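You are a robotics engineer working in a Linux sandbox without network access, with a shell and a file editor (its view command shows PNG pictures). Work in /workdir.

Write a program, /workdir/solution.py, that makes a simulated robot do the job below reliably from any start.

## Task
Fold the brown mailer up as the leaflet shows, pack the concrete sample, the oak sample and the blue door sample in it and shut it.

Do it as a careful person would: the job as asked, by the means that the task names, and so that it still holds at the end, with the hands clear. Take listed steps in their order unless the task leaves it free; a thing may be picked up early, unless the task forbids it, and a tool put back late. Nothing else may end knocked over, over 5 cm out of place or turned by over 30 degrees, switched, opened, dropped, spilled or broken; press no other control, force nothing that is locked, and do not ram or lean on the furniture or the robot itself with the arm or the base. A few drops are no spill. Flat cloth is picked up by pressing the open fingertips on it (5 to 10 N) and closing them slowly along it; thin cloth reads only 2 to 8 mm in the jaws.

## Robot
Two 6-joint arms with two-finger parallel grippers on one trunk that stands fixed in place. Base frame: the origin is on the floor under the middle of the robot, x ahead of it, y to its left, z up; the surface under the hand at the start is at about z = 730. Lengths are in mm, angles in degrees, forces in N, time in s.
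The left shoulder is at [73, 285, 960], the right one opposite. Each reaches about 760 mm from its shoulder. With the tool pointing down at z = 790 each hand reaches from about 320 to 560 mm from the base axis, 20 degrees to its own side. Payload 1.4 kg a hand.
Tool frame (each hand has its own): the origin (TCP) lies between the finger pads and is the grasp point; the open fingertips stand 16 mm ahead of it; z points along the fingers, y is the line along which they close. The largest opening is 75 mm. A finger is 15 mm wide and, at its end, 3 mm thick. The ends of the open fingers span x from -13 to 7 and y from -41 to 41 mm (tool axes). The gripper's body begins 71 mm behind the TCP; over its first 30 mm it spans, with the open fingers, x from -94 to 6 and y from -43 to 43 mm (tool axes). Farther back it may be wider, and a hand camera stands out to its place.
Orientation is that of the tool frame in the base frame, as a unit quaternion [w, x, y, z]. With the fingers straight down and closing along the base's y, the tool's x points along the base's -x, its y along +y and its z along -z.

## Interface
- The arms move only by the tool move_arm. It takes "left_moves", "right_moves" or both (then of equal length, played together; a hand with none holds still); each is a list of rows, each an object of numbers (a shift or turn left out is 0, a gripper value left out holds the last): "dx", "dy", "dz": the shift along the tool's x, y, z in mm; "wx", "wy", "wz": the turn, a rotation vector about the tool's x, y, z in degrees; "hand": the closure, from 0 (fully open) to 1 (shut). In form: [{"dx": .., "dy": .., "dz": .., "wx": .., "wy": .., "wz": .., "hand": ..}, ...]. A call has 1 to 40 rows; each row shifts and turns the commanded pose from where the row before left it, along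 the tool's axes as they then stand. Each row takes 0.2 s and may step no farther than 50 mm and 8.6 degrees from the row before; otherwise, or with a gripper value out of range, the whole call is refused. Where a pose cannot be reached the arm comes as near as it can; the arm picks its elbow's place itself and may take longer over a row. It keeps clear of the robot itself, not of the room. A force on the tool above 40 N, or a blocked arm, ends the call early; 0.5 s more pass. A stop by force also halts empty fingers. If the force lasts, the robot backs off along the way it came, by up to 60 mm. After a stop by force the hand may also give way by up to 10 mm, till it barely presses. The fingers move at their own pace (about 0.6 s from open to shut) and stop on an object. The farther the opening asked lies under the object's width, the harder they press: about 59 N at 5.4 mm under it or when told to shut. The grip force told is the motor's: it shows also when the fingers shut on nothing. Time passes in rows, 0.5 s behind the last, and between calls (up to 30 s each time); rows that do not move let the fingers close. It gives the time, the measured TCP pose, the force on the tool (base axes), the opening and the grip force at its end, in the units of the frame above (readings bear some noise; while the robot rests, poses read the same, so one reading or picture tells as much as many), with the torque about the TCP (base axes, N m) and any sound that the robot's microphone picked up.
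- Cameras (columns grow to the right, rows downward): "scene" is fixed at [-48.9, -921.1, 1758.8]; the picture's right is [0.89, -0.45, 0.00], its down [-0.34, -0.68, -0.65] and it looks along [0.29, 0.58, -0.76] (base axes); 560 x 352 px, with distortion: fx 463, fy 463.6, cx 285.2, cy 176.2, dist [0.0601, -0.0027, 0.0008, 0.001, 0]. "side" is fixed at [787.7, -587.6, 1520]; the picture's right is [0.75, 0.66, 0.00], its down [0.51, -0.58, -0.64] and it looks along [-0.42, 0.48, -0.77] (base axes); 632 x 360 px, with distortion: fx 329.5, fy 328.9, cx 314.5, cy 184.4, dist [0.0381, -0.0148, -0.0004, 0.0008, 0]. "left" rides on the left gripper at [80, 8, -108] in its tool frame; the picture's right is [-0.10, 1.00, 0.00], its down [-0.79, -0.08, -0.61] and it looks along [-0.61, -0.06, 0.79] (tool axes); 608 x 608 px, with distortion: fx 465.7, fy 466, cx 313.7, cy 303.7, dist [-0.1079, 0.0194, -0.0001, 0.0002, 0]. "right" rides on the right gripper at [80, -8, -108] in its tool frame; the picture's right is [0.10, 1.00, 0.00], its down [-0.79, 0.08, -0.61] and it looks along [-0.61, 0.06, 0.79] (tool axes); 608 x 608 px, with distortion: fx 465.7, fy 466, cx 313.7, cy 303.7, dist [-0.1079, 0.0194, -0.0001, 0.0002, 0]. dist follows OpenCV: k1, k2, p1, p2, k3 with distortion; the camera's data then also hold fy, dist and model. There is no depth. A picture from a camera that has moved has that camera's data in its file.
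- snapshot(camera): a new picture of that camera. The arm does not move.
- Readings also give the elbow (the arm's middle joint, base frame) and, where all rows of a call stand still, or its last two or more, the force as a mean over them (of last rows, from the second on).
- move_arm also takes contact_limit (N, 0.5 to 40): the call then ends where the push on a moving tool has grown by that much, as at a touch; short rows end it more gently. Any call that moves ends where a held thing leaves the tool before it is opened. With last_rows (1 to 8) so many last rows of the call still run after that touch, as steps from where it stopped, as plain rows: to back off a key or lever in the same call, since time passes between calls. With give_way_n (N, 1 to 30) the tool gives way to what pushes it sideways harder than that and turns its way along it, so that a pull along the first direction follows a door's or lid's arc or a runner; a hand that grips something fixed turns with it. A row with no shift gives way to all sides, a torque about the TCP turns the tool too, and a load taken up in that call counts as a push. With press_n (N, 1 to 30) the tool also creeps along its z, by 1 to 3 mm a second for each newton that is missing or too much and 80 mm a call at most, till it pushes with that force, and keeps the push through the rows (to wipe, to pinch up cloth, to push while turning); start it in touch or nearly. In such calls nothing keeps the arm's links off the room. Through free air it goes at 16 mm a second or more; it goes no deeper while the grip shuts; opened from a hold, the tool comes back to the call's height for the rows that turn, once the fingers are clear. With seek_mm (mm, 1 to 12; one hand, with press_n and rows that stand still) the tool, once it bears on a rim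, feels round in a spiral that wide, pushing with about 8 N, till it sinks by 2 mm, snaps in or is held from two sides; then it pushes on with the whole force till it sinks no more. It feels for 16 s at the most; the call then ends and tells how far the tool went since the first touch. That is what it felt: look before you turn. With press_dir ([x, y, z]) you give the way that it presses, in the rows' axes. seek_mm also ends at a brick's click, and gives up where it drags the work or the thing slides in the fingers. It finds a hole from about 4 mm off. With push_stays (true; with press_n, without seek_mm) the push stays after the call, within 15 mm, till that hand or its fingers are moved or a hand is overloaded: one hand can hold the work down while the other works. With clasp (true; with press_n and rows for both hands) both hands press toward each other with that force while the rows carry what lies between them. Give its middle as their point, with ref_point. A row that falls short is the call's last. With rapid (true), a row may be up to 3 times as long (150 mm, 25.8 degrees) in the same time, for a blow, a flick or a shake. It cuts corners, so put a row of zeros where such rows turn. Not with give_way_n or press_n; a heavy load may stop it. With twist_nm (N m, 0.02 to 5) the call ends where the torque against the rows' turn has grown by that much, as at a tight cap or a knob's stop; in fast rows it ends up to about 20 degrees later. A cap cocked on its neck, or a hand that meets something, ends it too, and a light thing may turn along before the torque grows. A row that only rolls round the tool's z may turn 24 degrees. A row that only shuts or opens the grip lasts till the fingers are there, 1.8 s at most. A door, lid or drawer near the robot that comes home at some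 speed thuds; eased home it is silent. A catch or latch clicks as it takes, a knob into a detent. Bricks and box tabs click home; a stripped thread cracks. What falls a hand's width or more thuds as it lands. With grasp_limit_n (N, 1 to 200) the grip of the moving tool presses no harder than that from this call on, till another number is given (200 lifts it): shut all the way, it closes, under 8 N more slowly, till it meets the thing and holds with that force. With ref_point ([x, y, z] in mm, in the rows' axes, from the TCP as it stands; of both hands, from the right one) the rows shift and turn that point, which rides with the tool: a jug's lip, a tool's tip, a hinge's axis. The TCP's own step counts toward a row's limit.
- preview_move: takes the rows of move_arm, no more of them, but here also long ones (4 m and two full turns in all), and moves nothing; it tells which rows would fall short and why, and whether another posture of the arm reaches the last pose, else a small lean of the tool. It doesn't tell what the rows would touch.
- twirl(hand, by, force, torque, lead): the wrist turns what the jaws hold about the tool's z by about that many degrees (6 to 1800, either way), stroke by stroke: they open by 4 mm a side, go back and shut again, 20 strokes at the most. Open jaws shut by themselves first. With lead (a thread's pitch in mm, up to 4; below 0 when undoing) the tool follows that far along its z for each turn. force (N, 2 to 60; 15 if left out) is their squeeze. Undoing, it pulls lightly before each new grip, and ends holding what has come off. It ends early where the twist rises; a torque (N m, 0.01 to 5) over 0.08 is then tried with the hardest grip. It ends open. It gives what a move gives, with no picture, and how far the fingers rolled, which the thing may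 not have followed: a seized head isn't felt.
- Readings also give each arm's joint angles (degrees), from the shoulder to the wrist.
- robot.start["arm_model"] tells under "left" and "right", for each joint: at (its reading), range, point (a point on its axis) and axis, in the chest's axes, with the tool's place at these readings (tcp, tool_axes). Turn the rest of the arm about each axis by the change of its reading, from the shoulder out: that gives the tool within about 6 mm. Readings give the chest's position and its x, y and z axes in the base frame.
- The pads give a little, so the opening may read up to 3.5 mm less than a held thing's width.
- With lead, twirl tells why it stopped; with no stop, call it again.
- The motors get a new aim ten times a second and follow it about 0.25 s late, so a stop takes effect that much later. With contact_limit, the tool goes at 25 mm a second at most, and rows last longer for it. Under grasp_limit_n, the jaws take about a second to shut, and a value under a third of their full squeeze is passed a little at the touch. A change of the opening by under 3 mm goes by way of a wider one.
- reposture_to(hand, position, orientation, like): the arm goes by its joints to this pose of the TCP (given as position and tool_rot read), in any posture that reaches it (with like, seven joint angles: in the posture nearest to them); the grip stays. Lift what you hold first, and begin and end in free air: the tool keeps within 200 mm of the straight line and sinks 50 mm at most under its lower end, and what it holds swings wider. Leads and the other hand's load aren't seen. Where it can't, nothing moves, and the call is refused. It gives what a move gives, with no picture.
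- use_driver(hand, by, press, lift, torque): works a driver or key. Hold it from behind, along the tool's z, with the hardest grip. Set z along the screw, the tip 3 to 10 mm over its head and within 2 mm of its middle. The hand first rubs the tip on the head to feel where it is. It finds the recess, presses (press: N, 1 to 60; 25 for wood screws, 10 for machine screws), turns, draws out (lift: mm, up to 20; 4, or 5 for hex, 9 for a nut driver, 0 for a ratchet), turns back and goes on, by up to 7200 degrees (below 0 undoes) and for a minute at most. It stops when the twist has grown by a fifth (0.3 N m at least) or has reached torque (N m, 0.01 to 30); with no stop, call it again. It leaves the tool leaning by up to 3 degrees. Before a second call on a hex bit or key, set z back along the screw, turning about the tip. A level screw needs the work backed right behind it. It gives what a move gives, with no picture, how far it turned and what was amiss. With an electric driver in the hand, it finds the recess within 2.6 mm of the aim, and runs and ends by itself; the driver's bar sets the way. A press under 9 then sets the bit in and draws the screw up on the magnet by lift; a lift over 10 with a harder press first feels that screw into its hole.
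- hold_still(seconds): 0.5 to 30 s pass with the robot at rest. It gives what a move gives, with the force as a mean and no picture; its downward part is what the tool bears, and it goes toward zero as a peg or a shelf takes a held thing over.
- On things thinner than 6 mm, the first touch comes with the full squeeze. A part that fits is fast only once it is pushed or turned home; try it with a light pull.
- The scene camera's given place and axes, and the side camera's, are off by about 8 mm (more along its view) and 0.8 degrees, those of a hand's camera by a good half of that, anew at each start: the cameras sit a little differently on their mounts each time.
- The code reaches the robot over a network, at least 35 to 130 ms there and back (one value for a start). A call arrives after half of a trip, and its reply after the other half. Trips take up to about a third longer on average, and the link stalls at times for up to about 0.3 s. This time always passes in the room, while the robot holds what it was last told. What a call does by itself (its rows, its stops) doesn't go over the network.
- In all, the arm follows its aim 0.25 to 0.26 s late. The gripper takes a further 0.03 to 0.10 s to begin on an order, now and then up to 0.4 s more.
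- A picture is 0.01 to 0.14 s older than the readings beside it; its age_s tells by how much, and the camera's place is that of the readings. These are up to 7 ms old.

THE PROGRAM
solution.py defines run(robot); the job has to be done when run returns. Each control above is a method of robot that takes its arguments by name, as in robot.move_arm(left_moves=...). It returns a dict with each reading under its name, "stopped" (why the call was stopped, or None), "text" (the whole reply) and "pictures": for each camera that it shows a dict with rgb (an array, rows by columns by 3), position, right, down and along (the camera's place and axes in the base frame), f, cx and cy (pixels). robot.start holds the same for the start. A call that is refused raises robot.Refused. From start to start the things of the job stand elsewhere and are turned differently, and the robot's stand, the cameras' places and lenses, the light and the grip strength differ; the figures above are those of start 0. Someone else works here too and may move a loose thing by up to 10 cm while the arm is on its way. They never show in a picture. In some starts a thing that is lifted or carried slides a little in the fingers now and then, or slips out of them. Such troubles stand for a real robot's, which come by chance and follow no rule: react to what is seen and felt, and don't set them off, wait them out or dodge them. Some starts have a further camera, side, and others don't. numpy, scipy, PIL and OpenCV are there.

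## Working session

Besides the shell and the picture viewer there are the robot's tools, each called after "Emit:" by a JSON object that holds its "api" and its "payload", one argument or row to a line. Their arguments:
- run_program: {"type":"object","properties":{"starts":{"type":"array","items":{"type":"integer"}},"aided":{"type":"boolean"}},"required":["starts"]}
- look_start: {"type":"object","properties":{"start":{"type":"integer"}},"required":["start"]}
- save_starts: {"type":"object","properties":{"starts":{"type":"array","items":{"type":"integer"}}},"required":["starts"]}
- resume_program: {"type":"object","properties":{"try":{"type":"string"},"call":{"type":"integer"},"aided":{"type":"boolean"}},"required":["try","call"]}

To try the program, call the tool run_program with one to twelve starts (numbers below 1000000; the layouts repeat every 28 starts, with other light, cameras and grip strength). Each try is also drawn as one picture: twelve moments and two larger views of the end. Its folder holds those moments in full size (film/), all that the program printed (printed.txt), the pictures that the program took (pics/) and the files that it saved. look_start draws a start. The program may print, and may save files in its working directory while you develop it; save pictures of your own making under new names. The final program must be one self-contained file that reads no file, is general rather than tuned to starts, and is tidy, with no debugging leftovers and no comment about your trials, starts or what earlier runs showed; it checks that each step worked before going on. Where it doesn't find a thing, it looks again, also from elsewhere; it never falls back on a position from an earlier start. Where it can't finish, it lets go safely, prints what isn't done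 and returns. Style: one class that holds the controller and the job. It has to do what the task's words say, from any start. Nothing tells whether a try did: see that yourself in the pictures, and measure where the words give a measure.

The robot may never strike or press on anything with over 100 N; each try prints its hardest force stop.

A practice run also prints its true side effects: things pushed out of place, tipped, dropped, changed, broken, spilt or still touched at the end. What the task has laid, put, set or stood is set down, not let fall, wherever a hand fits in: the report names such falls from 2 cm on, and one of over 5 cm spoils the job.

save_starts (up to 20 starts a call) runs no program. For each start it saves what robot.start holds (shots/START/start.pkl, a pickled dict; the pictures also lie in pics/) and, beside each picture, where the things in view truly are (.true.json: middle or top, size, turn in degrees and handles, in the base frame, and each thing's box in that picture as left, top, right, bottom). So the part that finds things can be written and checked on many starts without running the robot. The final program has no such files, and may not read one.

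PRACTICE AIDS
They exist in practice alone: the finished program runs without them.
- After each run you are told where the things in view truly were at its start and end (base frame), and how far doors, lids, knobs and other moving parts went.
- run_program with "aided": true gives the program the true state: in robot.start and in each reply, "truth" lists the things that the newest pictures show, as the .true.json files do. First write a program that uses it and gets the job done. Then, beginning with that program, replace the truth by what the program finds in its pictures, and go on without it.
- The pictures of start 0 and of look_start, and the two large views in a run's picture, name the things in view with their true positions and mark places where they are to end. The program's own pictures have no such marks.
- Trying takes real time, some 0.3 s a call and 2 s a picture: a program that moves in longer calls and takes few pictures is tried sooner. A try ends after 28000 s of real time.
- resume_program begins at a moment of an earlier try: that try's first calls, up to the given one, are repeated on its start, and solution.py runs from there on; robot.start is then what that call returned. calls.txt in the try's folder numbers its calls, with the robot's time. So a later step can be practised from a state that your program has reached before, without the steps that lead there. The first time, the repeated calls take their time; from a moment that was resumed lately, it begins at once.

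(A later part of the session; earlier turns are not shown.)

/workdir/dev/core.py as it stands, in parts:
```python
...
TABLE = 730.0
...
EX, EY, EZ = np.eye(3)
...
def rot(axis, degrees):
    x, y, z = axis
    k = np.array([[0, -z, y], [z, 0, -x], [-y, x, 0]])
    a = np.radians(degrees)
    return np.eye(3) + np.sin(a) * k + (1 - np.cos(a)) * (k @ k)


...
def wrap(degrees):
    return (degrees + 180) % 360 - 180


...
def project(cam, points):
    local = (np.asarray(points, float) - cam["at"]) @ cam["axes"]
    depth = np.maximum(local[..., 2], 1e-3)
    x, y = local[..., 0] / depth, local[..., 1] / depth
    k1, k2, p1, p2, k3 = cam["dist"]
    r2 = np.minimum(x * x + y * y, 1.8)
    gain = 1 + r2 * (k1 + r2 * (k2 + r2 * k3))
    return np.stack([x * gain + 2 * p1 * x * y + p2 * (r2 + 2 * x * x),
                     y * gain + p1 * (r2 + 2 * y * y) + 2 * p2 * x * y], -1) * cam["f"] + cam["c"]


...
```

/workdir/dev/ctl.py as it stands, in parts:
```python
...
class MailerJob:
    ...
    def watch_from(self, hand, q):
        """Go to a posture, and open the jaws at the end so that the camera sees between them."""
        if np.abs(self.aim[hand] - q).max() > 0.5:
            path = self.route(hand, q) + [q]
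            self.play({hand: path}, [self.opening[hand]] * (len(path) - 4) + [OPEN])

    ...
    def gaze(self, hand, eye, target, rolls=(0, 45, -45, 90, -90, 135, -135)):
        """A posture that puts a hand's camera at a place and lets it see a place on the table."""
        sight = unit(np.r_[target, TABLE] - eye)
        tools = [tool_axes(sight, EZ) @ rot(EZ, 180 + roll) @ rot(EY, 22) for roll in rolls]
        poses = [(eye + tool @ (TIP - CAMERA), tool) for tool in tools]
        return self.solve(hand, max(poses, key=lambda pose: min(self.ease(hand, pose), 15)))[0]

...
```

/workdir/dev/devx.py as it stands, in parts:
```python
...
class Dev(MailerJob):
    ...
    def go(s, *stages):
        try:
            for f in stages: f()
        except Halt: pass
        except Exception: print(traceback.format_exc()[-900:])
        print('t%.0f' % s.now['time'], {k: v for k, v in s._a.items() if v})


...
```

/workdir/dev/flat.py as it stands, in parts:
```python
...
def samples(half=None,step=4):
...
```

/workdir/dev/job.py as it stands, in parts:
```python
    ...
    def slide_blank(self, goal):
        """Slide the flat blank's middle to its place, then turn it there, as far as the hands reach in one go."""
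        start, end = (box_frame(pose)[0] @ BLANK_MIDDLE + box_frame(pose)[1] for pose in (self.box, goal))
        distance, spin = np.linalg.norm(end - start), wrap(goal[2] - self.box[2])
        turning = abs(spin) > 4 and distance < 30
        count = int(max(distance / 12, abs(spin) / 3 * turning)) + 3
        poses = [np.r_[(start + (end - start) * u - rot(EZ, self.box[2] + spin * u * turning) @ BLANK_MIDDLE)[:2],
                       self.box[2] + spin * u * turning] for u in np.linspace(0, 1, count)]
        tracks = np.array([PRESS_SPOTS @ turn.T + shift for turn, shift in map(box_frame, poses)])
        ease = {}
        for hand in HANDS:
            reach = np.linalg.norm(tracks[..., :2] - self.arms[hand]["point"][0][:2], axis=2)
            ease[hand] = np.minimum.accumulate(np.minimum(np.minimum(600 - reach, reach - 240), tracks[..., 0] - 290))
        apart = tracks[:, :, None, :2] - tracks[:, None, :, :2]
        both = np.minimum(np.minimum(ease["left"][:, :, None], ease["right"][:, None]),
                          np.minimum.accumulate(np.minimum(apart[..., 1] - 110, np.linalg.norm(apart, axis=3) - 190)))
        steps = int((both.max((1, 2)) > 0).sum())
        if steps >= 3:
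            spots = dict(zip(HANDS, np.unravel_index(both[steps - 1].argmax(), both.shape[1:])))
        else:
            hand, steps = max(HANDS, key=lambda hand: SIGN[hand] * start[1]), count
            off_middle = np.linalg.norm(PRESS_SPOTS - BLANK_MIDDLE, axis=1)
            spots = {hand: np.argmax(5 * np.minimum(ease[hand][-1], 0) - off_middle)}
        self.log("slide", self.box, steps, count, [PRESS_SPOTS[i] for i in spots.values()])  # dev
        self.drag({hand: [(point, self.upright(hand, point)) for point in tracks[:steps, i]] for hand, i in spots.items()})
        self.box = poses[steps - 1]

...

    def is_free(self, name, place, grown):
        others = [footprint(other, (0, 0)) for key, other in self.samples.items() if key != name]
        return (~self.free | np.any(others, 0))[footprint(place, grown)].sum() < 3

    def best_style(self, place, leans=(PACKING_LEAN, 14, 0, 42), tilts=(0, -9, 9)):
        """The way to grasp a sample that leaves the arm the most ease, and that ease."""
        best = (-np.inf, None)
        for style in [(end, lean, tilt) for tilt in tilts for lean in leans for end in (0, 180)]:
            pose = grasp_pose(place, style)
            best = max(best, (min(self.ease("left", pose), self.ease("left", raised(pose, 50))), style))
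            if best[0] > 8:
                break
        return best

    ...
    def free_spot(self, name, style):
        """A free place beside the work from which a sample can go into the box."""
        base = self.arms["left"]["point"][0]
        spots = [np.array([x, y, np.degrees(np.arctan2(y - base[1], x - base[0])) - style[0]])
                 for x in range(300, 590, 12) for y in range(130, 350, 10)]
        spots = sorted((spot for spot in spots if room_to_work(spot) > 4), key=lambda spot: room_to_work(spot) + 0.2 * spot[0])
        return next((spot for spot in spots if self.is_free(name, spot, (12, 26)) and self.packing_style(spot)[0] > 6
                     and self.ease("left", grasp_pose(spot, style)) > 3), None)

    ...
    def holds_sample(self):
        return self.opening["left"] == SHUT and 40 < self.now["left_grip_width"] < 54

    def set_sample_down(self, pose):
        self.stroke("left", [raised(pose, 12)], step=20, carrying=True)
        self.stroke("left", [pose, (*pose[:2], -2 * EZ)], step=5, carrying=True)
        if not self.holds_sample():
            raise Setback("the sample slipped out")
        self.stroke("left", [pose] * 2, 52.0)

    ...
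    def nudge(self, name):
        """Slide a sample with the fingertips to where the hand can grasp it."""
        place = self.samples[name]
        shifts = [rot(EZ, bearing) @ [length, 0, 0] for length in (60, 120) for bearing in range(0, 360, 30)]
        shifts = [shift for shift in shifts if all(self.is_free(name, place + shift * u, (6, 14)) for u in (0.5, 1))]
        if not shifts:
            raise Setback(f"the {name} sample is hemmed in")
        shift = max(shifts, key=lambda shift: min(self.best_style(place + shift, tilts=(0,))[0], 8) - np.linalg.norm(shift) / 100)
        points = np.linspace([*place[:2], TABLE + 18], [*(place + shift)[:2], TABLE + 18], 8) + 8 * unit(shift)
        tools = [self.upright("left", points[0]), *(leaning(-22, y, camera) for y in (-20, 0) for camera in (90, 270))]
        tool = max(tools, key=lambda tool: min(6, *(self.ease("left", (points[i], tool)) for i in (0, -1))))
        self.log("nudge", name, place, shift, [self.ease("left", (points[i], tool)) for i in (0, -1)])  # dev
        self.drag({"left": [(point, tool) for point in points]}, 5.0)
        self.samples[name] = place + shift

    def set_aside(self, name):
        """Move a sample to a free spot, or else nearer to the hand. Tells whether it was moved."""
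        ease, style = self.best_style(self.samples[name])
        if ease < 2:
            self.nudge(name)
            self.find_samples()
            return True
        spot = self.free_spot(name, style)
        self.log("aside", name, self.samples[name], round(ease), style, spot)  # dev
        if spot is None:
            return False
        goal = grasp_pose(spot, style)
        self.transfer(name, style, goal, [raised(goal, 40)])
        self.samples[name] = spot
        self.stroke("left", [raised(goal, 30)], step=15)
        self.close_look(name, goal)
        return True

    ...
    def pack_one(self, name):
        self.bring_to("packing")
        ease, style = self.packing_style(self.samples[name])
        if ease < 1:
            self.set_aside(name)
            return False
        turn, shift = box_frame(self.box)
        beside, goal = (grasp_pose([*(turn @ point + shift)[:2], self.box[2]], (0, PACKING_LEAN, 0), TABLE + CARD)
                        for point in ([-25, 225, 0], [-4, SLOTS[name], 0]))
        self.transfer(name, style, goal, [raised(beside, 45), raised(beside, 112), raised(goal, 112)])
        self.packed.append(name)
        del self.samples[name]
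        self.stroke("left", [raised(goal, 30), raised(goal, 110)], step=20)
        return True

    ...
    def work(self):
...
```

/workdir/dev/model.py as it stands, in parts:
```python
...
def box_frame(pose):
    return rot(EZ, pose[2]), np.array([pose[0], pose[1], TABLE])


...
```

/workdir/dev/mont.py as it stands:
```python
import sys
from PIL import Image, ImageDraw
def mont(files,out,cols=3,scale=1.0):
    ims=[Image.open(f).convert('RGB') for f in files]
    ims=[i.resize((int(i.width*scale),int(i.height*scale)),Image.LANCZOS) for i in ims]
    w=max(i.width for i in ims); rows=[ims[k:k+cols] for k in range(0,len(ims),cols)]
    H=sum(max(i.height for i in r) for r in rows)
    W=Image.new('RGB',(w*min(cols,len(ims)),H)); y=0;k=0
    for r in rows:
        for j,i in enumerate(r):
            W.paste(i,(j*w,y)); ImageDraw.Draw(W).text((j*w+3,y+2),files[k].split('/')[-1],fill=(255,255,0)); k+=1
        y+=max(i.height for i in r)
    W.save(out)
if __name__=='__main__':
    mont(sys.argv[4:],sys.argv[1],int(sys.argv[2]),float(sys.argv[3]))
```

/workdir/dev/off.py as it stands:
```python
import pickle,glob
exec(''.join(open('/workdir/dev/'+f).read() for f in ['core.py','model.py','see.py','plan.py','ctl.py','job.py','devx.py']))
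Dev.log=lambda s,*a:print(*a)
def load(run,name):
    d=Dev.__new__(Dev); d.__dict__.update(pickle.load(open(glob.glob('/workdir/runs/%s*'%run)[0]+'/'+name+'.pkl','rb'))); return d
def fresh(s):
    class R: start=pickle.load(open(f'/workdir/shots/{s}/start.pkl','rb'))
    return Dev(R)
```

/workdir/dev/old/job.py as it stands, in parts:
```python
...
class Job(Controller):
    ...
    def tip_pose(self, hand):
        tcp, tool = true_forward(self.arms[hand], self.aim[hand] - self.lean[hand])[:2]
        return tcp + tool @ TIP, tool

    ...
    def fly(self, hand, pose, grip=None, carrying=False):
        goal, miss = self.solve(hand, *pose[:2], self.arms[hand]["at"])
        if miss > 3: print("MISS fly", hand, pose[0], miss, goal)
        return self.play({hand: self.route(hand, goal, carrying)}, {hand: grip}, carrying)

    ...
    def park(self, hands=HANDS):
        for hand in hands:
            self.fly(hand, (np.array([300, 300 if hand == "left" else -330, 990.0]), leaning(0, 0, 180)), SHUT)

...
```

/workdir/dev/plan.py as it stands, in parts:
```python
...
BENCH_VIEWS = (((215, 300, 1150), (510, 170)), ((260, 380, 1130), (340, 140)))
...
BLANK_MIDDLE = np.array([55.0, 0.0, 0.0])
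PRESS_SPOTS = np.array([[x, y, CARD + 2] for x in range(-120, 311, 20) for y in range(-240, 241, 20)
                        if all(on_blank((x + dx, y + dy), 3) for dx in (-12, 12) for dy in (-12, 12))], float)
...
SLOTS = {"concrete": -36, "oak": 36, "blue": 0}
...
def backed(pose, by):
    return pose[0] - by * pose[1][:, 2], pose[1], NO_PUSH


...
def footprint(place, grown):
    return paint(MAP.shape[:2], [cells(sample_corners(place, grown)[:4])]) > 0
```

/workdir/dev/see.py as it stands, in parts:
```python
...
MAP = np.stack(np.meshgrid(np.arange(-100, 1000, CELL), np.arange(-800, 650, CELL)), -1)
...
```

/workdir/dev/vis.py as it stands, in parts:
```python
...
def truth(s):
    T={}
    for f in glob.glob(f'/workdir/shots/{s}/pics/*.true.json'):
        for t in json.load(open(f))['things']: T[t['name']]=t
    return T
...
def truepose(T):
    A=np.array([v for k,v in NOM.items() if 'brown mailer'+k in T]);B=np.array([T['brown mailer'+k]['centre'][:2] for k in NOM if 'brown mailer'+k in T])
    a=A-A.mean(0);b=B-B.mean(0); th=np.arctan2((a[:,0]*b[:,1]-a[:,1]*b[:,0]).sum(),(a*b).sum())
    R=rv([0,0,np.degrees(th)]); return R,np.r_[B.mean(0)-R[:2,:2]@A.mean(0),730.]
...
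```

Emit:
{"api": "run_program", "payload": {
  "starts": [1,9,11],
  "aided": true
}}

```text
start 1: the program ran to its end; ended at 364 s after 193 calls; force stops 0; side effects: none; picture: runs/062_start1/film.png
truly, at the start (base frame, mm): brown mailer middle [300.0, -241.0, 731.0], turned -83.0 degrees; concrete sample middle [301.0, 103.0, 738.0], turned 117.0 degrees; brown mailer inside top [304.0, -241.0, 733.0], turned -83.0 degrees; oak sample middle [421.0, 29.0, 738.0], turned 101.0 degrees; blue door sample middle [414.0, 224.0, 738.0], turned 171.0 degrees; brown mailer left inner wall middle [274.0, -24.0, 731.0], turned to 0.0 degrees (shut 90.0, open 0.0); brown mailer left wall top middle [278.0, -63.0, 731.0], turned to 0.0 degrees (shut 90.0, open 0.0); brown mailer left outer wall middle [283.0, -102.0, 731.0], turned to 0.0 degrees (shut 90.0, open 0.0); brown mailer back wall middle [398.0, -229.0, 731.0], turned to 0.0 degrees (shut 90.0, open 0.0); brown mailer left back ear middle [381.0, -103.0, 731.0], turned to 0.0 degrees (shut 90.0, open 0.0); brown mailer front wall middle [203.0, -253.0, 731.0], turned to -0.0 degrees (shut 90.0, open 0.0); brown mailer right outer wall middle [318.0, -380.0, 731.0], turned to 0.0 degrees (shut 90.0, open 0.0); brown mailer right back ear middle [412.0, -356.0, 731.0], turned to 0.0 degrees (shut 90.0, open 0.0); brown mailer right front ear middle [220.0, -380.0, 731.0], turned to 0.0 degrees (shut 90.0, open 0.0); brown mailer left lid wing middle [479.0, -99.0, 731.0], turned to 0.0 degrees (shut 90.0, open 0.0); brown mailer left front ear middle [189.0, -126.0, 731.0], turned to 0.0 degrees (shut 90.0, open 0.0)
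truly, at the end (base frame, mm): brown mailer middle [387.0, -95.0, 732.0], turned 178.0 degrees; concrete sample middle [491.0, 201.0, 738.0], turned 78.0 degrees; brown mailer inside top [387.0, -99.0, 733.0], turned 178.0 degrees; oak sample middle [323.0, 208.0, 738.0], turned 72.0 degrees; blue door sample middle [414.0, 224.0, 738.0], turned 171.0 degrees; brown mailer right lid wing middle [260.0, -285.0, 732.0], turned to 0.3 degrees (shut 90.0, open 0.0); brown mailer lid middle [379.0, -289.0, 732.0], turned to -0.0 degrees (shut 90.0, open 0.0); brown mailer right front ear middle [263.0, 7.0, 732.0], turned to 0.1 degrees (shut 90.0, open 0.0); brown mailer right back ear middle [256.0, -186.0, 732.0], turned to 0.3 degrees (shut 90.0, open 0.0); brown mailer tuck flap middle [376.0, -382.0, 732.0], turned to 0.2 degrees (shut 90.0, open 0.0); spout bush middle [250.0, 325.0, 747.0], turned -90.0 degrees; swivel spout middle [459.0, 387.0, 842.0], turned 50.0 degrees; brown mailer back wall middle [383.0, -193.0, 732.0], turned to 0.0 degrees (shut 90.0, open 0.0); brown mailer front wall middle [391.0, 3.0, 732.0], turned to -0.0 degrees (shut 90.0, open 0.0); spout trim ring middle [320.0, 325.0, 736.0], turned -90.0 degrees; soap nozzle middle [411.0, 311.0, 742.0], turned 80.0 degrees
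truly, parts that move: brown mailer left inner wall turns from 90 (shut) to 0 (open) degrees: 0 at the start, 0 to 0 on the way, -0 at the end; brown mailer left wall top turns from 90 (shut) to 0 (open) degrees: 0 at the start, 0 to 0.3 on the way, 0.2 at the end; brown mailer left outer wall turns from 90 (shut) to 0 (open) degrees: 0 at the start, 0 to 0 on the way, 0 at the end; brown mailer back wall turns from 90 (shut) to 0 (open) degrees: 0 at the start, 0 to 0 on the way, 0 at the end; brown mailer left back ear turns from 90 (shut) to 0 (open) degrees: 0 at the start, -0.1 to 0.3 on the way, 0.3 at the end; brown mailer front wall turns from 90 (shut) to 0 (open) degrees: -0 at the start, -0 to 0.1 on the way, -0 at the end; brown mailer right outer wall turns from 90 (shut) to 0 (open) degrees: 0 at the start, 0 to 0 on the way, 0 at the end; brown mailer right back ear turns from 90 (shut) to 0 (open) degrees: 0 at the start, 0 to 0.3 on the way, 0.3 at the end
While I tried to move the samples out of the blank's way: the oak sample is not where it was
While I tried to move the samples out of the blank's way: the oak sample is not where it was
While I tried to move the samples out of the blank's way: the oak sample is not where it was
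While I tried to move the samples out of the blank's way: the oak sample is not where it was
While I tried to move the samples out of the blank's way: the oak sample is not where it was
t364 {}

start 9: the program ran to its end; ended at 315 s after 163 calls; force stops 0; side effects: none; picture: runs/062_start9/film.png
truly, at the start (base frame, mm): brown mailer middle [453.0, -313.0, 731.0], turned -128.0 degrees; concrete sample middle [411.0, 184.0, 738.0], turned -113.0 degrees; brown mailer inside top [456.0, -316.0, 733.0], turned -128.0 degrees; oak sample middle [325.0, 15.0, 738.0], turned -16.0 degrees; blue door sample middle [622.0, 63.0, 738.0], turned -163.0 degrees; brown mailer front wall middle [376.0, -253.0, 731.0], turned to 0.0 degrees (shut 90.0, open 0.0); brown mailer right front ear middle [298.0, -354.0, 731.0], turned to -0.0 degrees (shut 90.0, open 0.0); brown mailer right outer wall middle [366.0, -423.0, 731.0], turned to 0.0 degrees (shut 90.0, open 0.0); brown mailer right wall top middle [342.0, -455.0, 731.0], turned to 0.0 degrees (shut 90.0, open 0.0); brown mailer left front ear middle [456.0, -153.0, 731.0], turned to -0.0 degrees (shut 90.0, open 0.0); brown mailer right inner wall middle [317.0, -485.0, 731.0], turned to 0.0 degrees (shut 90.0, open 0.0); spout trim ring middle [370.0, 325.0, 736.0], turned -90.0 degrees; brown mailer left outer wall middle [540.0, -203.0, 731.0], turned to 0.0 degrees (shut 90.0, open 0.0); brown mailer right back ear middle [450.0, -473.0, 731.0], turned to 0.0 degrees (shut 90.0, open 0.0); brown mailer back wall middle [530.0, -374.0, 731.0], turned to -0.0 degrees (shut 90.0, open 0.0); soap nozzle middle [461.0, 311.0, 742.0], turned 80.0 degrees
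truly, at the end (base frame, mm): brown mailer middle [378.0, -87.0, 732.0], turned 177.0 degrees; concrete sample middle [439.0, 217.0, 738.0], turned -104.0 degrees; brown mailer inside top [378.0, -91.0, 733.0], turned 177.0 degrees; oak sample middle [323.0, 225.0, 738.0], turned 72.0 degrees; blue door sample middle [525.0, 194.0, 738.0], turned -104.0 degrees; brown mailer right lid wing middle [250.0, -276.0, 732.0], turned to 0.2 degrees (shut 90.0, open 0.0); brown mailer lid middle [369.0, -282.0, 731.0], turned to -0.0 degrees (shut 90.0, open 0.0); brown mailer right front ear middle [255.0, 15.0, 732.0], turned to 0.1 degrees (shut 90.0, open 0.0); brown mailer tuck flap middle [365.0, -374.0, 732.0], turned to 0.2 degrees (shut 90.0, open 0.0); spout bush middle [300.0, 325.0, 747.0], turned -90.0 degrees; brown mailer right back ear middle [246.0, -178.0, 732.0], turned to 0.2 degrees (shut 90.0, open 0.0); brown mailer back wall middle [374.0, -185.0, 732.0], turned to -0.0 degrees (shut 90.0, open 0.0); brown mailer front wall middle [383.0, 10.0, 731.0], turned to 0.0 degrees (shut 90.0, open 0.0); swivel spout middle [509.0, 387.0, 842.0], turned 50.0 degrees; brown mailer right outer wall middle [238.0, -81.0, 731.0], turned to -0.0 degrees (shut 90.0, open 0.0); brown mailer left lid wing middle [488.0, -287.0, 732.0], turned to 0.3 degrees (shut 90.0, open 0.0)
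truly, parts that move: brown mailer front wall turns from 90 (shut) to 0 (open) degrees: 0 at the start, 0 to 0.2 on the way, 0 at the end; brown mailer right front ear turns from 90 (shut) to 0 (open) degrees: -0 at the start, -0 to 0.1 on the way, 0.1 at the end; brown mailer right outer wall turns from 90 (shut) to 0 (open) degrees: 0 at the start, 0 to 0 on the way, -0 at the end; brown mailer right wall top turns from 90 (shut) to 0 (open) degrees: 0 at the start, 0 to 0 on the way, -0 at the end; brown mailer left front ear turns from 90 (shut) to 0 (open) degrees: -0 at the start, -0.1 to 0.3 on the way, 0.1 at the end; brown mailer right inner wall turns from 90 (shut) to 0 (open) degrees: 0 at the start, 0 to 0 on the way, 0 at the end; brown mailer left outer wall turns from 90 (shut) to 0 (open) degrees: 0 at the start, 0 to 0.1 on the way, 0 at the end; brown mailer right back ear turns from 90 (shut) to 0 (open) degrees: 0 at the start, 0 to 0.2 on the way, 0.2 at the end
t315 {}

start 11: the program ran to its end; ended at 254 s after 130 calls; force stops 0; side effects: none; picture: runs/062_start11/film.png
truly, at the start (base frame, mm): brown mailer middle [477.0, -145.0, 731.0], turned -116.0 degrees; concrete sample middle [398.0, 241.0, 738.0], turned -155.0 degrees; brown mailer inside top [480.0, -147.0, 733.0], turned -116.0 degrees; oak sample middle [566.0, 195.0, 738.0], turned 126.0 degrees; blue door sample middle [710.0, 123.0, 738.0], turned -139.0 degrees; brown mailer front wall middle [389.0, -101.0, 731.0], turned to 0.0 degrees (shut 90.0, open 0.0); brown mailer right front ear middle [334.0, -216.0, 731.0], turned to -0.0 degrees (shut 90.0, open 0.0); soap pump flange middle [370.0, 425.0, 760.0], turned -90.0 degrees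; brown mailer left front ear middle [447.0, 12.0, 731.0], turned to -0.0 degrees (shut 90.0, open 0.0); brown mailer right outer wall middle [415.0, -270.0, 731.0], turned to 0.0 degrees (shut 90.0, open 0.0); soap pump middle [440.0, 425.0, 778.0], turned -90.0 degrees; brown mailer right wall top middle [397.0, -306.0, 731.0], turned to 0.0 degrees (shut 90.0, open 0.0); spout bush middle [350.0, 325.0, 747.0], turned -90.0 degrees; brown mailer right inner wall middle [379.0, -341.0, 731.0], turned to 0.0 degrees (shut 90.0, open 0.0); brown mailer left outer wall middle [539.0, -20.0, 731.0], turned to 0.0 degrees (shut 90.0, open 0.0); swivel spout middle [559.0, 387.0, 842.0], turned 50.0 degrees
truly, at the end (base frame, mm): brown mailer middle [384.0, -96.0, 732.0], turned 176.0 degrees; concrete sample middle [398.0, 241.0, 738.0], turned -155.0 degrees; brown mailer inside top [384.0, -100.0, 733.0], turned 176.0 degrees; oak sample middle [566.0, 195.0, 738.0], turned 126.0 degrees; blue door sample middle [507.0, 265.0, 738.0], turned -93.0 degrees; brown mailer right lid wing middle [251.0, -281.0, 732.0], turned to 0.1 degrees (shut 90.0, open 0.0); brown mailer lid middle [370.0, -290.0, 731.0], turned to 0.0 degrees (shut 90.0, open 0.0); brown mailer tuck flap middle [364.0, -382.0, 732.0], turned to 0.2 degrees (shut 90.0, open 0.0); brown mailer right front ear middle [264.0, 10.0, 732.0], turned to 0.1 degrees (shut 90.0, open 0.0); brown mailer right back ear middle [250.0, -183.0, 732.0], turned to 0.3 degrees (shut 90.0, open 0.0); spout bush middle [350.0, 325.0, 747.0], turned -90.0 degrees; brown mailer back wall middle [377.0, -194.0, 732.0], turned to -0.0 degrees (shut 90.0, open 0.0); brown mailer front wall middle [391.0, 2.0, 732.0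], turned to -0.0 degrees (shut 90.0, open 0.0); spout trim ring middle [420.0, 325.0, 736.0], turned -90.0 degrees; brown mailer left lid wing middle [489.0, -298.0, 732.0], turned to 0.3 degrees (shut 90.0, open 0.0); brown mailer right outer wall middle [245.0, -86.0, 731.0], turned to -0.7 degrees (shut 90.0, open 0.0)
truly, parts that move: brown mailer front wall turns from 90 (shut) to 0 (open) degrees: 0 at the start, 0 to 0.1 on the way, -0 at the end; brown mailer right front ear turns from 90 (shut) to 0 (open) degrees: -0 at the start, -0 to 0.1 on the way, 0.1 at the end; brown mailer left front ear turns from 90 (shut) to 0 (open) degrees: -0 at the start, -0 to 0.1 on the way, 0.1 at the end; brown mailer right outer wall turns from 90 (shut) to 0 (open) degrees: 0 at the start, -0.8 to 0 on the way, -0.7 at the end; brown mailer right wall top turns from 90 (shut) to 0 (open) degrees: 0 at the start, -0.1 to 0 on the way, -0.1 at the end; brown mailer right inner wall turns from 90 (shut) to 0 (open) degrees: 0 at the start, 0 to 0 on the way, -0 at the end; brown mailer left outer wall turns from 90 (shut) to 0 (open) degrees: 0 at the start, 0 to 0 on the way, 0 at the end; brown mailer back wall turns from 90 (shut) to 0 (open) degrees: -0 at the start, -0 to -0 on the way, -0 at the end
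t254 {'Ro': -1}
```

```bash
cd /workdir/runs; ls | tail -3; for r in $(ls | tail -3); do echo $r; grep -v "^[0-9]*    " $r/log.txt | cut -c1-260; done
```

```text
062_start1
062_start11
062_start9
062_start1
7 blank [ 285. -245.    5.] 1.65
7 sight left 308
7 sight right 215
20 sight left 159
23 sight left 103
26 sight left 242
29 sight left 200
32 sight left 190
40 sight right 162
44 sight right 149
48 sight right 185
50 sight right 129
54 sight right 125
58 sight left 308
58 sight right 214
58 sights [7, 7] [0.5 0.3 1.  1.5 1.9 2.4 2.2 2.1 1.6 1.3 0.6 1.3 1.  1.3 1.3 1.4] [ 302.  -240.5    7. ] [ 301.7 -240.3    7. ]
62 MARK sighted {'Li': 0, 'Lt': 0, 'Lo': 0, 'Lbe': 0, 'Lw': 0, 'Lfe': 0, 'Ro': 0, 'Rfe': 0, 'front': 0, 'Rt': 0, 'Rbe': 0, 'back': 0, 'Ri': 0, 'lid': 0, 'tuck': 0, 'Rw': 0}
67 SAMPLES | concrete 1,0/0 0.77 0.34 0.20 | oak 0,-2/1 0.81 0.33 0.27 | blue 1,-2/0 0.85 0.85 0.27
67 aside oak [421.   27.5  12. ] 59 (0, 28, 0) [324.  210.  -18.8]
75 close oak [471.5  43.5  18. ] 50,14/7 0.00
81 LOOK 1 [ 302.7 -241.4    7.1] off [-2.6  0.7 -0.1] n 531 
86 SAMPLES | concrete 0,-1/3 0.75 0.31 0.24 | oak 0,-2/1 0.80 0.26 0.20 | blue 1,-2/0 0.83 0.26
86 aside oak [421.   27.5  12. ] 59 (0, 28, 0) [324.  210.  -18.8]
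95 close oak [469.   39.5  10.5] 48,10/-0 0.00
100 LOOK 2 [ 302.9 -241.2    7.2] off [-2.8  0.6 -0.2] n 532 
106 SAMPLES | concrete 1,0/0 0.77 0.18 0.13 | oak 1,-1/-0 0.80 0.27 0.24 | blue 1,-1/0 0.86 0.86 0.27
106 aside oak [422.   28.   10.5] 60 (0, 28, 0) [324.  210.  -18.8]
115 close oak [472.  41.  12.] 51,12/1 0.00
120 LOOK 3 [ 302.9 -241.4    7.2] off [-2.9  0.8 -0.2] n 534 
126 SAMPLES | concrete 1,0/0 0.79 0.30 0.17 | oak 0,-0/1 0.81 0.28 0.28 | blue 1,-2/0 0.85 0.28
126 aside oak [421.   28.5  12. ] 59 (0, 28, 0) [324.  210.  -18.8]
135 close oak [475.   40.5  12. ] 54,12/1 0.00
140 LOOK 4 [ 302.6 -241.4    7.1] off [-2.5  0.8 -0.1] n 531 
146 SAMPLES | concrete 1,0/0 0.76 0.29 0.17 | oak 0,0/0 0.82 0.27 0.24 | blue 1,-2/0 0.83 0.27
146 aside oak [421.5  29.   11.2] 60 (0, 28, 0) [324.  210.  -18.8]
154 close oak [470.5  43.   17.2] 50,14/6 0.00
160 LOOK 5 [ 303.  -241.3    7.2] off [-2.9  0.7 -0.2] n 534 
166 SAMPLES | concrete 1,0/2 0.77 0.31 0.22 | oak -1,-1/4 0.79 0.30 0.19 | blue 1,-2/0 0.84 0.30
166 aside oak [420.  28.  15.] 57 (0, 28, 0) [324.  210.  -18.8]
175 close oak [423.   30.   11.2] 2,1/0 0.60
190 close oak [325.  208.  -18.1] 2,0/-0 0.84
190 aside concrete [302.  103.   28.5] 14 (0, 14, 0) [492. 200. -13.]
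192 close concrete [302.  103.   26.2] 1,0/-1 0.82
205 close concrete [494. 200. -13.] 3,-1/-1 0.86
208 LOOK 6 [ 302.9 -241.3    7.2] off [-2.8  0.7 -0.2] n 531 
210 MARK cleared {'Li': 0, 'Lt': 0, 'Lo': 0, 'Lbe': 0, 'Lw': 0, 'Lfe': 0, 'Ro': 0, 'Rfe': 0, 'front': 0, 'Rt': 0, 'Rbe': 0, 'back': 0, 'Ri': 0, 'lid': 0, 'tuck': 0, 'Rw': 0}
210 STEP move the mailer
210 slide [ 302.9 -241.3    7.2] 10 10 [array([100., 140.,   5.]), array([ 200., -140.,    5.])]
231 LOOK 7 [ 330.9 -168.     7.6] off [-2.8  0.4 -0.6] n 613 
231 STEP move the mailer
231 slide [ 330.9 -168.     7.6] 37 37 [array([  0., 100.,   5.]), array([160., -60.,   5.])]
260 LOOK 8 [ 371.  -125.9  -67.5] off [-2.  -2.5 -0.5] n 542 
260 STEP move the mailer
260 slide [ 371.  -125.9  -67.5] 5 5 [array([-120.,  120.,    5.]), array([200.,   0.,   5.])]
277 LOOK 9 [ 366.9 -101.5  -67.8] off [-2.1 -1.2 -0.2] n 544 
277 STEP move the mailer
277 slide [ 366.9 -101.5  -67.8] 12 12 [array([-100.,   60.,    5.]), array([180., 120.,   5.])]
296 LOOK 10 [382.8 -99.6 -86.7] off [-0.6 -0.8 -0.3] n 574 
296 STEP move the mailer
296 slide [382.8 -99.6 -86.7] 6 6 [array([-120.,   40.,    5.]), array([200.,  60.,   5.])]
314 LOOK 11 [388.1 -95.7 -92.2] off [-0.7 -1.1  0.2] n 577 
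314 sight left 345
314 sight right 248
323 sight left 206
328 sight left 157
333 sight left 172
341 sight right 156
347 sight right 134
353 sight right 220
357 sight left 346
357 sight right 249
357 sights [5, 5] [0.4 0.2 0.9 1.1 2.3 2.7 2.5 2.  1.3 1.7 0.7 1.7 1.1 1.5 1.3 1.7 2.  2.1 1.6 2.5 1.2 1.8 1.9 2.1 2.  1.8] [ 301.7 -240.6    7. ] [ 301.7 -240.5    6.9] [388.  -95.2 -92.3] [387.7 -94.4 -92.3]
364 MARK flat {'Li': 0, 'Lt': 0, 'Lo': 0, 'Lbe': 0, 'Lw': 0, 'Lfe': 0, 'Ro': 0, 'Rfe': 0, 'front': 0, 'Rt': 0, 'Rbe': 0, 'back': 0, 'Ri': 0, 'lid': 0, 'tuck': 0, 'Rw': 0}
062_start11
7 blank [ 485. -140.  -30.] 1.79
7 sight left 353
7 sight right 354
20 sight left 238
22 sight left 171
26 sight left 295
28 sight left 194
31 sight left 299
39 sight right 123
42 sight right 240
46 sight right 187
49 sight right 198
52 sight right 173
56 sight left 354
56 sight right 342
56 sights [7, 7] [1.6 1.5 2.1 1.3 2.5 2.8 2.4 1.5 2.1 2.9 1.6 2.1 3.2 1.6 1.7 1.6] [ 473.7 -141.2  -26.7] [ 473.5 -141.   -26.7]
60 MARK sighted {'front': 0, 'Rfe': 0, 'Lfe': 0, 'Ro': 0, 'Rt': 0, 'Ri': 0, 'Lo': 0, 'back': 0, 'Rbe': 0, 'Lt': 0, 'Li': 0, 'Lbe': 0, 'Lw': 0, 'Rw': 0, 'lid': 0, 'tuck': 0}
64 SAMPLES | concrete -2,4/-1 0.82 0.16 0.14 | oak -3,4/-3 0.77 0.34 0.32 | blue -3,3/1 0.71 0.30 0.06
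64 aside blue [707. 126. 132.] 12 (180, 42, 9) [ 492.   270.  -183.9]
76 close blue [709.  125.  130.5] -1,2/-0 0.85
89 close blue [ 507.   269.  -182.4] 0,4/1 0.83
92 LOOK 1 [ 475.5 -141.6  -26.9] off [ 2.9 -2.4  0.9] n 696 
94 MARK cleared {'front': 0, 'Rfe': 0, 'Lfe': 0, 'Ro': 0, 'Rt': 0, 'Ri': 0, 'Lo': 0, 'back': 0, 'Rbe': 0, 'Lt': 0, 'Li': 0, 'Lbe': 0, 'Lw': 0, 'Rw': 0, 'lid': 0, 'tuck': 0}
94 STEP move the mailer
94 slide [ 475.5 -141.6  -26.9] 14 14 [array([-40., 200.,   5.]), array([ 60., -60.,   5.])]
112 LOOK 2 [ 375.5 -126.4  -22.5] off [ 2.2 -4.1  0.5] n 533 
112 STEP move the mailer
112 slide [ 375.5 -126.4  -22.5] 6 6 [array([  0., 240.,   5.]), array([140., -60.,   5.])]
129 LOOK 3 [ 344.8 -122.8  -23.2] off [ 2.7 -3.4  0.2] n 495 
129 STEP move the mailer
129 slide [ 344.8 -122.8  -23.2] 27 27 [array([-20.,  60.,   5.]), array([260.,   0.,   5.])]
153 LOOK 4 [ 371.6 -112.4  -67.3] off [ 3.5 -1.   0.3] n 460 
153 STEP move the mailer
153 slide [ 371.6 -112.4  -67.3] 12 12 [array([-100.,   60.,    5.]), array([200.,  40.,   5.])]
172 LOOK 5 [ 372.1 -100.1  -84.3] off [4.1 1.5 0.3] n 416 
172 STEP move the mailer
172 slide [ 372.1 -100.1  -84.3] 7 7 [array([-100.,   40.,    5.]), array([200.,  80.,   5.])]
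190 LOOK 6 [379.8 -93.9 -91.5] off [4.  1.3 0.5] n 417 
190 STEP move the mailer
190 slide [379.8 -93.9 -91.5] 4 4 [array([-120.,   40.,    5.]), array([200.,  60.,   5.])]
207 LOOK 7 [382.5 -91.9 -94.1] off [4.  1.8 0.1] n 411 
207 sight left 220
207 sight right 186
214 sight left 171
218 sight left 153
223 sight left 112
232 sight right 90
237 sight right 131
243 sight right 176
247 sight left 223
247 sight right 186
247 sights [5, 5] [1.6 1.4 2.1 1.4 2.4 2.9 2.7 1.6 2.  3.1 1.4 2.2 3.1 1.7 2.  1.9 0.9 2.  0.9 2.2 1.2 2.  1.3 1.8 0.7 1.3] [ 473.8 -141.4  -26.7] [ 473.6 -141.3  -26.8] [382.3 -92.1 -94.4] [382.7 -91.9 -94.5]
254 MARK flat {'front': 0, 'Rfe': 0, 'Lfe': 0, 'Ro': -1, 'Rt': 0, 'Ri': 0, 'Lo': 0, 'back': 0, 'Rbe': 0, 'Lt': 0, 'Li': 0, 'Lbe': 0, 'Lw': 0, 'Rw': 0, 'lid': 0, 'tuck': 0}
062_start9
7 blank [ 470. -320.  -40.] 1.82
7 sight left 357
7 sight right 163
20 sight left 58
23 sight left 318
26 sight left 228
29 sight left 244
32 sight left 220
41 sight right 211
45 sight right 210
48 sight right 157
51 sight right 169
53 sight right 182
57 sight left 359
57 sight right 164
57 sights [6, 7] [1.2 1.2 1.3 1.6 2.1 2.4 0.8 1.4 0.4 1.6 1.2 1.6 1.2 1.1 0.7] [ 453.  -316.3  -38.1] [ 452.8 -316.   -38.2]
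61 MARK sighted {'Rfe': 0, 'Lfe': 0, 'front': 0, 'Ro': 0, 'Rt': 0, 'Ri': 0, 'Rbe': 0, 'Lt': 0, 'Lo': 0, 'back': 0, 'Li': 0, 'Lbe': 0, 'Lw': 0}
65 SAMPLES | concrete -2,-4/0 0.86 0.37 0.33 | oak -1,-4/-0 0.84 0.36 0.26 | blue -3,-2/3 0.79 0.31 0.14
65 aside oak [324.   11.   73.5] 54 (180, 28, 0) [ 324.   220.  -196.9]
75 close oak [321.   9.  75.] -4,-6/1 0.89
91 close oak [ 321.5  220.  -197.6] -2,-5/0 0.89
91 aside concrete [409.  180.5 157.5] 43 (180, 28, 0) [ 444.   210.  -193.2]
93 close concrete [413.  176.5 158.2] 2,-8/1 0.66
105 close concrete [ 439.5  211.  -193.9] 0,-6/0 0.82
105 aside blue [619.   61.  110.2] 25 (180, 42, 0) [ 528.   190.  -193.2]
109 close blue [621.5  53.5 106.5] -0,-10/-0 0.87
122 close blue [ 523.  190. -194.] -2,-4/0 0.57
126 LOOK 1 [ 452.9 -317.9  -38.3] off [-2.9  3.9  0.3] n 529 
128 MARK cleared {'Rfe': 0, 'Lfe': 0, 'front': 0, 'Ro': 0, 'Rt': 0, 'Ri': 0, 'Rbe': 0, 'Lt': 0, 'Lo': 0, 'back': 0, 'Li': 0, 'Lbe': 0, 'Lw': 0}
128 STEP move the mailer
128 slide [ 452.9 -317.9  -38.3] 22 22 [array([-120.,  120.,    5.]), array([ 20., -80.,   5.])]
149 LOOK 2 [ 371.  -179.8  -48.2] off [-4.2  2.4  0.2] n 510 
149 STEP move the mailer
149 slide [ 371.  -179.8  -48.2] 9 9 [array([-80., 140.,   5.]), array([160., -60.,   5.])]
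167 LOOK 3 [ 350.1 -115.   -48.9] off [-3.9  3.2 -0.1] n 509 
167 STEP move the mailer
167 slide [ 350.1 -115.   -48.9] 19 19 [array([20.,  0.,  5.]), array([300.,  20.,   5.])]
188 LOOK 4 [369.1 -97.9 -69.5] off [-4.6  1.6 -0.5] n 513 
188 STEP move the mailer
188 slide [369.1 -97.9 -69.5] 12 12 [array([-100.,   60.,    5.]), array([200.,  40.,   5.])]
209 LOOK 5 [371.  -94.8 -84.8] off [-4.8 -0.5 -0.2] n 470 
209 STEP move the mailer
209 slide [371.  -94.8 -84.8] 7 7 [array([-100.,   40.,    5.]), array([200.,  80.,   5.])]
228 LOOK 6 [376.2 -95.  -89.8] off [-5.  -0.2 -0.2] n 466 
228 STEP move the mailer
228 slide [376.2 -95.  -89.8] 5 5 [array([-120.,   40.,    5.]), array([200.,  60.,   5.])]
247 LOOK 7 [378.1 -93.2 -92. ] off [-5.2 -0.3 -0. ] n 467 
247 STEP move the mailer
247 slide [378.1 -93.2 -92. ] 4 4 [array([-120.,   40.,    5.]), array([200.,  60.,   5.])]
264 LOOK 8 [378.4 -92.7 -92.4] off [-5.7 -0.6 -0.6] n 461 
264 sight left 271
264 sight right 199
273 sight left 155
279 sight left 136
284 sight left 154
292 sight right 170
297 sight right 162
302 sight right 158
308 sight left 268
308 sight right 198
308 sights [5, 5] [1.1 1.  1.9 1.2 2.3 2.3 1.5 2.1 1.7 1.3 2.2 1.9 2.4 1.5 1.2 3.  1.  1.3 1.8 1.8 2.5 0.9 1.6 1.2 1.3] [ 452.4 -316.2  -38.2] [ 452.3 -315.8  -38.2] [377.1 -91.2 -92.5] [377.1 -91.3 -92.6]
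315 MARK flat {'Rfe': 0, 'Lfe': 0, 'front': 0, 'Ro': 0, 'Rt': 0, 'Ri': 0, 'Rbe': 0, 'Lt': 0, 'Lo': 0, 'back': 0, 'Li': 0, 'Lbe': 0, 'Lw': 0, 'Rw': 0, 'lid': 0, 'tuck': 0}
```

```bash
cd /workdir/runs; for r in 062_start1 062_start9 062_start11; do stat -c '%y %n' $r/pics/$(ls $r/pics | head -1) $r/log.txt $r/film.png | cut -c12-19,36-; done; grep -A12 "^231 STEP" 062_start1/log.txt | cut -c1-200; ls 062_start1/pics | grep png | sed -n 18,24p
```

```text
00:00:00 062_start1/pics/000_left.json
02:30:55 062_start1/log.txt
00:00:00 062_start1/film.png
00:00:00 062_start9/pics/000_left.json
02:29:16 062_start9/log.txt
00:00:00 062_start9/film.png
00:00:00 062_start11/pics/000_left.json
02:27:54 062_start11/log.txt
00:00:00 062_start11/film.png
231 STEP move the mailer
231 slide [ 330.9 -168.     7.6] 37 37 [array([  0., 100.,   5.]), array([160., -60.,   5.])]
239    drag>press_on>fly l(-9 112 64) e(-3 1 0) F(-1 2 1) w0 box(-3 0 -1)  
242    drag>press_on>fly r(147 -63 63) e(-0 -2 -1) F(-1 -0 2) w0  
244    slide_blank>drag>press_on l(-2 101 4) e(-2 1 -1) F(-0 -0 8) w0 r(159 -60 5) e(-1 -0 -0) F(2 -1 8) w0  
252    slide_blank>drag l(166 40 4) e(-4 4 -1) F(-3 4 14) w0 r(-29 -66 3) e(4 -2 -2) F(-0 -2 5) w0 box(42 39 -75)  
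254    slide_blank>drag>lift_off l(152 59 42) e(-1 2 -4) F(2 -4 0) w0 r(-33 -65 54) e(0 -1 -1) F(1 -0 -1) w0  
256    look>park>watch_from r(230 -89 329) e(1 1 -2) F(0 -1 -1) w75 box(38 -20 29)  
260    look>park>watch_from l(-203 -149 330) e(2 -1 -1) F(1 1 1) w75  
260 LOOK 8 [ 371.  -125.9  -67.5] off [-2.  -2.5 -0.5] n 542 
260 STEP move the mailer
260 slide [ 371.  -125.9  -67.5] 5 5 [array([-120.,  120.,    5.]), array([200.,   0.,   5.])]
263    drag>press_on>fly l(-132 111 63) e(0 -2 -1) F(-1 -1 1) w0 box(-2 -2 -1)  
035_right.png
037_right.png
040_left.png
041_right.png
043_right.png
046_left.png
048_left.png
```

```bash
cd /workdir/runs; ls 062_start1/pics | grep png | sed -n 25,34p | tr '\n' ' '; cd ../dev; python mont.py /tmp/m.png 4 0.6 ../runs/062_start1/pics/{046_left,048_left}.png $(ls ../runs/062_start1/pics/*.png | sed -n 25,26p)
```

```text
051_left.png 056_left.png 057_right.png 058_right.png 060_left.png 063_left.png 066_left.png 071_left.png 072_right.png 073_right.png 
```

View /tmp/m.png

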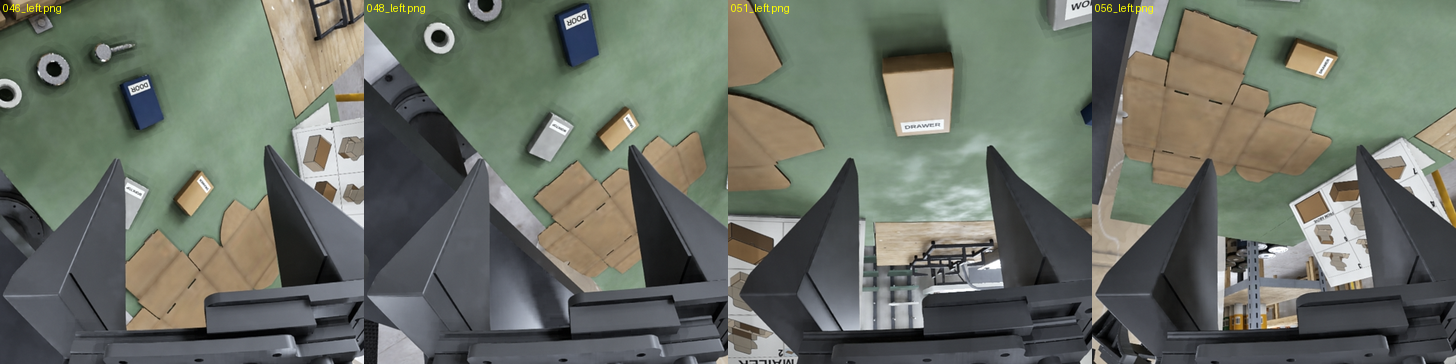

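```bash
cd /workdir/dev
python - <<'EOF'
s=open('core.py').read()
s=s.replace("depth = np.maximum(local[..., 2], 1e-3)","depth = np.maximum(local[..., 2], 0.25 * np.hypot(local[..., 0], local[..., 1]) + 1e-3)")
open('core.py','w').write(s)
s=open('job.py').read()
old=s[s.index('        """Slide the flat blank\'s middle'):s.index('        tracks = np.array([PRESS_SPOTS')]
new='''        """Slide the flat blank's middle to its place, then turn it there, as far as the hands reach in one go.

        The fingertips creep over the card, so they go farther than the blank is to."""
        def path(shift, spin, count):
            return [np.r_[(start + shift * u - rot(EZ, self.box[2] + spin * u) @ BLANK_MIDDLE)[:2], self.box[2] + spin * u]
                    for u in np.linspace(0, 1, count)]

        start, end = (box_frame(pose)[0] @ BLANK_MIDDLE + box_frame(pose)[1] for pose in (self.box, goal))
        spin = wrap(goal[2] - self.box[2]) * (np.linalg.norm(end - start) < 45)
        count = int(max(np.linalg.norm(end - start) / 10, abs(spin) / 2.2)) + 3
        poses = path(1.2 * (end - start), 1.35 * spin + np.clip(spin, -3, 3), count)
'''
s=s.replace(old,new).replace("self.box = poses[steps - 1]","self.box = path(end - start, spin, count)[steps - 1]")
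open('job.py','w').write(s)
EOF
cat > dry.py <<'EOF'
exec(open('off.py').read())
import vis,sys
class Dry(Dev):
    def log(s,*a):
        if a[0] in ('MISS','MISS fly','CROWDED'): print('  ',s.step,*a)
        if a[0]=='STEP': s.step=a[1]
    step='';rows=0
    def play(s,paths,openings=None,carrying=False,**o):
        s.rows+=max(map(len,paths.values()))+2.5
        for h,p in paths.items():
            s.aim[h]=p[-1]; s.now[h+'_joint angles']=np.insert(p[-1],2,0)
            if openings is not None: s.opening[h]=float(np.atleast_1d(openings)[-1]); s.now[h+'_grip_width']=max(s.opening[h],47)
    def synchronise(s,h,q): pass
    def wait(s,t): s.rows+=5*t
    def look(s,hoped=None):
        s.former,s.folds=s.folds,{**s.folds,**(hoped or {})}; s.park(); s.former=s.folds
    def find_blank(s): pass
    def take_sights(s,r): pass
    def note_backdrop(s): pass
    def keep_inside(s): pass
    def mark(s,n): print(n,round(s.rows/5),end='; ')
    def find_samples(s): s.watch_from('left',s.gaze('left',*BENCH_VIEWS[1])); s.free=(MAP[...,1]<295)&(MAP[...,0]>200)
    def close_look(s,name,pose): s.fly("left", backed(pose, 90), 69.0)
for k in map(int,sys.argv[1:]):
    class R: start=pickle.load(open(f'/workdir/shots/{k}/start.pkl','rb'))
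    d=Dry(R); T=vis.truth(k); R_,t=vis.truepose(T); d.box=np.array([*t[:2],np.degrees(np.arctan2(R_[1,0],R_[0,0]))])
    d.samples={n:np.array([*t['centre'][:2],t['yaw']+90]) for n in SLOTS for kk,t in T.items() if kk.startswith(n)}
    t0=time.time(); print('start',k); d.work(); print(round(d.rows/5),'s sim',round(time.time()-t0),'s cpu')
EOF
python dry.py 5 2>&1 | cut -c1-220 | tail -40
```

```text
start 5
sighted 5; While I tried to move the samples out of the blank's way: the oak sample is hemmed in
While I tried to move the samples out of the blank's way: the oak sample is hemmed in
    MISS left [ 271.  285. 1098.] 4.4 [  11.  -29.   99.   86.   84. -100.]
    MISS left [ 271.  285. 1118.] 11.9 [ 12. -29.  96.  86.  85. -99.]
While I tried to move the samples out of the blank's way: the oak sample is hemmed in
    MISS left [ 271.  285. 1098.] 4.4 [  11.  -29.   99.   86.   84. -100.]
    MISS left [ 271.  285. 1118.] 11.9 [ 12. -29.  96.  86.  85. -99.]
While I tried to move the samples out of the blank's way: the oak sample is hemmed in
    MISS left [ 271.  285. 1098.] 4.4 [  11.  -29.   99.   86.   84. -100.]
    MISS left [ 271.  285. 1118.] 11.9 [ 12. -29.  96.  86.  85. -99.]
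While I tried to move the samples out of the blank's way: the oak sample is hemmed in
    MISS left [ 271.  285. 1098.] 4.4 [  11.  -29.   99.   86.   84. -100.]
    MISS left [ 271.  285. 1118.] 11.9 [ 12. -29.  96.  86.  85. -99.]
While I tried to move the samples out of the blank's way: the oak sample is hemmed in
    MISS left [ 271.  285. 1098.] 4.4 [  11.  -29.   99.   86.   84. -100.]
    MISS left [ 271.  285. 1118.] 11.9 [ 12. -29.  96.  86.  85. -99.]
While I tried to move the samples out of the blank's way: the oak sample is hemmed in
    MISS left [ 271.  285. 1098.] 4.4 [  11.  -29.   99.   86.   84. -100.]
    MISS left [ 271.  285. 1118.] 11.9 [ 12. -29.  96.  86.  85. -99.]
While I tried to move the samples out of the blank's way: the oak sample is hemmed in
    MISS left [ 271.  285. 1098.] 4.4 [  11.  -29.   99.   86.   84. -100.]
    MISS left [ 271.  285. 1118.] 11.9 [ 12. -29.  96.  86.  85. -99.]
While I tried to move the samples out of the blank's way: the oak sample is hemmed in
    MISS left [ 271.  285. 1098.] 4.4 [  11.  -29.   99.   86.   84. -100.]
    MISS left [ 271.  285. 1118.] 11.9 [ 12. -29.  96.  86.  85. -99.]
While I tried to move the samples out of the blank's way: the oak sample is hemmed in
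    MISS left [ 271.  285. 1098.] 4.4 [  11.  -29.   99.   86.   84. -100.]
    MISS left [ 271.  285. 1118.] 11.9 [ 12. -29.  96.  86.  85. -99.]
While I tried to move the samples out of the blank's way: the oak sample is hemmed in
    MISS left [ 271.  285. 1098.] 4.4 [  11.  -29.   99.   86.   84. -100.]
    MISS left [ 271.  285. 1118.] 11.9 [ 12. -29.  96.  86.  85. -99.]
Stopped: I could not move the samples out of the blank's way. Not done: folding the mailer, packing the samples, shutting the mailer.
    MISS left [ 249.  296. 1079.] 3.5 [   7.  -35.  106.   86.   83. -103.]
    MISS left [ 239.  301. 1106.] 16.8 [   9.  -38.  103.   86.   85. -101.]
106 s sim 8 s cpu
```

```bash
cd /workdir/dev
python - <<'EOF'
s=open('job.py').read()
old=s[s.index('    def is_free('):s.index('    def best_style')]
new='''    def clutter(self, name, place, grown):
        """How many of the map's cells round a place for a sample are taken by other things."""
        taken = ~self.free & ~footprint(self.samples[name], (20, 20))
        for other in self.samples.keys() - {name}:
            taken |= footprint(self.samples[other], (0, 0))
        return int(taken[footprint(place, grown)].sum())

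    def cramped(self, name):
        return self.clutter(name, self.samples[name], (-20, 12)) > 2

'''
s=s.replace(old,new)
s=s.replace("if self.is_free(name, spot, (12, 26)) and","if self.clutter(name, spot, (12, 26)) < 3 and")
old=s[s.index('        shifts = [rot(EZ, bearing)'):s.index('        points = np.linspace([*place')]
new='''
        def promise(shift):
            clutter = self.clutter(name, place + shift / 2, (2, 2)) + self.clutter(name, place + shift, (6, 20))
            return min(self.best_style(place + shift, tilts=(0,))[0], 8) - clutter / 2 - np.linalg.norm(shift) / 100

        shift = max((rot(EZ, bearing) @ [length, 0, 0] for length in (55, 110) for bearing in range(0, 360, 30)), key=promise)
'''
s=s.replace(old,new)
s=s.replace("        if ease < 2:\n","        if ease < 2 or self.cramped(name):\n").replace("        if ease < 1:\n","        if ease < 1 or self.cramped(name):\n")
s=s.replace("if not self.holds_sample():\n                    with","if not self.holds_sample() and self.tip_pose(\"left\")[0][2] < TABLE + 90:\n                    with")
open('job.py','w').write(s)
EOF
sed -i "s/if a\[0\] in ('MISS','MISS fly','CROWDED')/if a[0] in ('MISS','MISS fly','CROWDED','nudge')/" dry.py
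python dry.py 5 2>&1 | cut -c1-220 | tail -30
```

```text
start 5
sighted 5;     nudge oak [193. 134. -78.] [ 95.3 -55.    0. ] [np.float64(22.496508705493685), np.float64(46.113070123120266)]
cleared 51; flat 90; front 168; walls 218; ears 376; Stopped: I could not lift the left side's edge. Not done: folding the mailer, packing the samples, shutting the mailer.
506 s sim 14 s cpu
```

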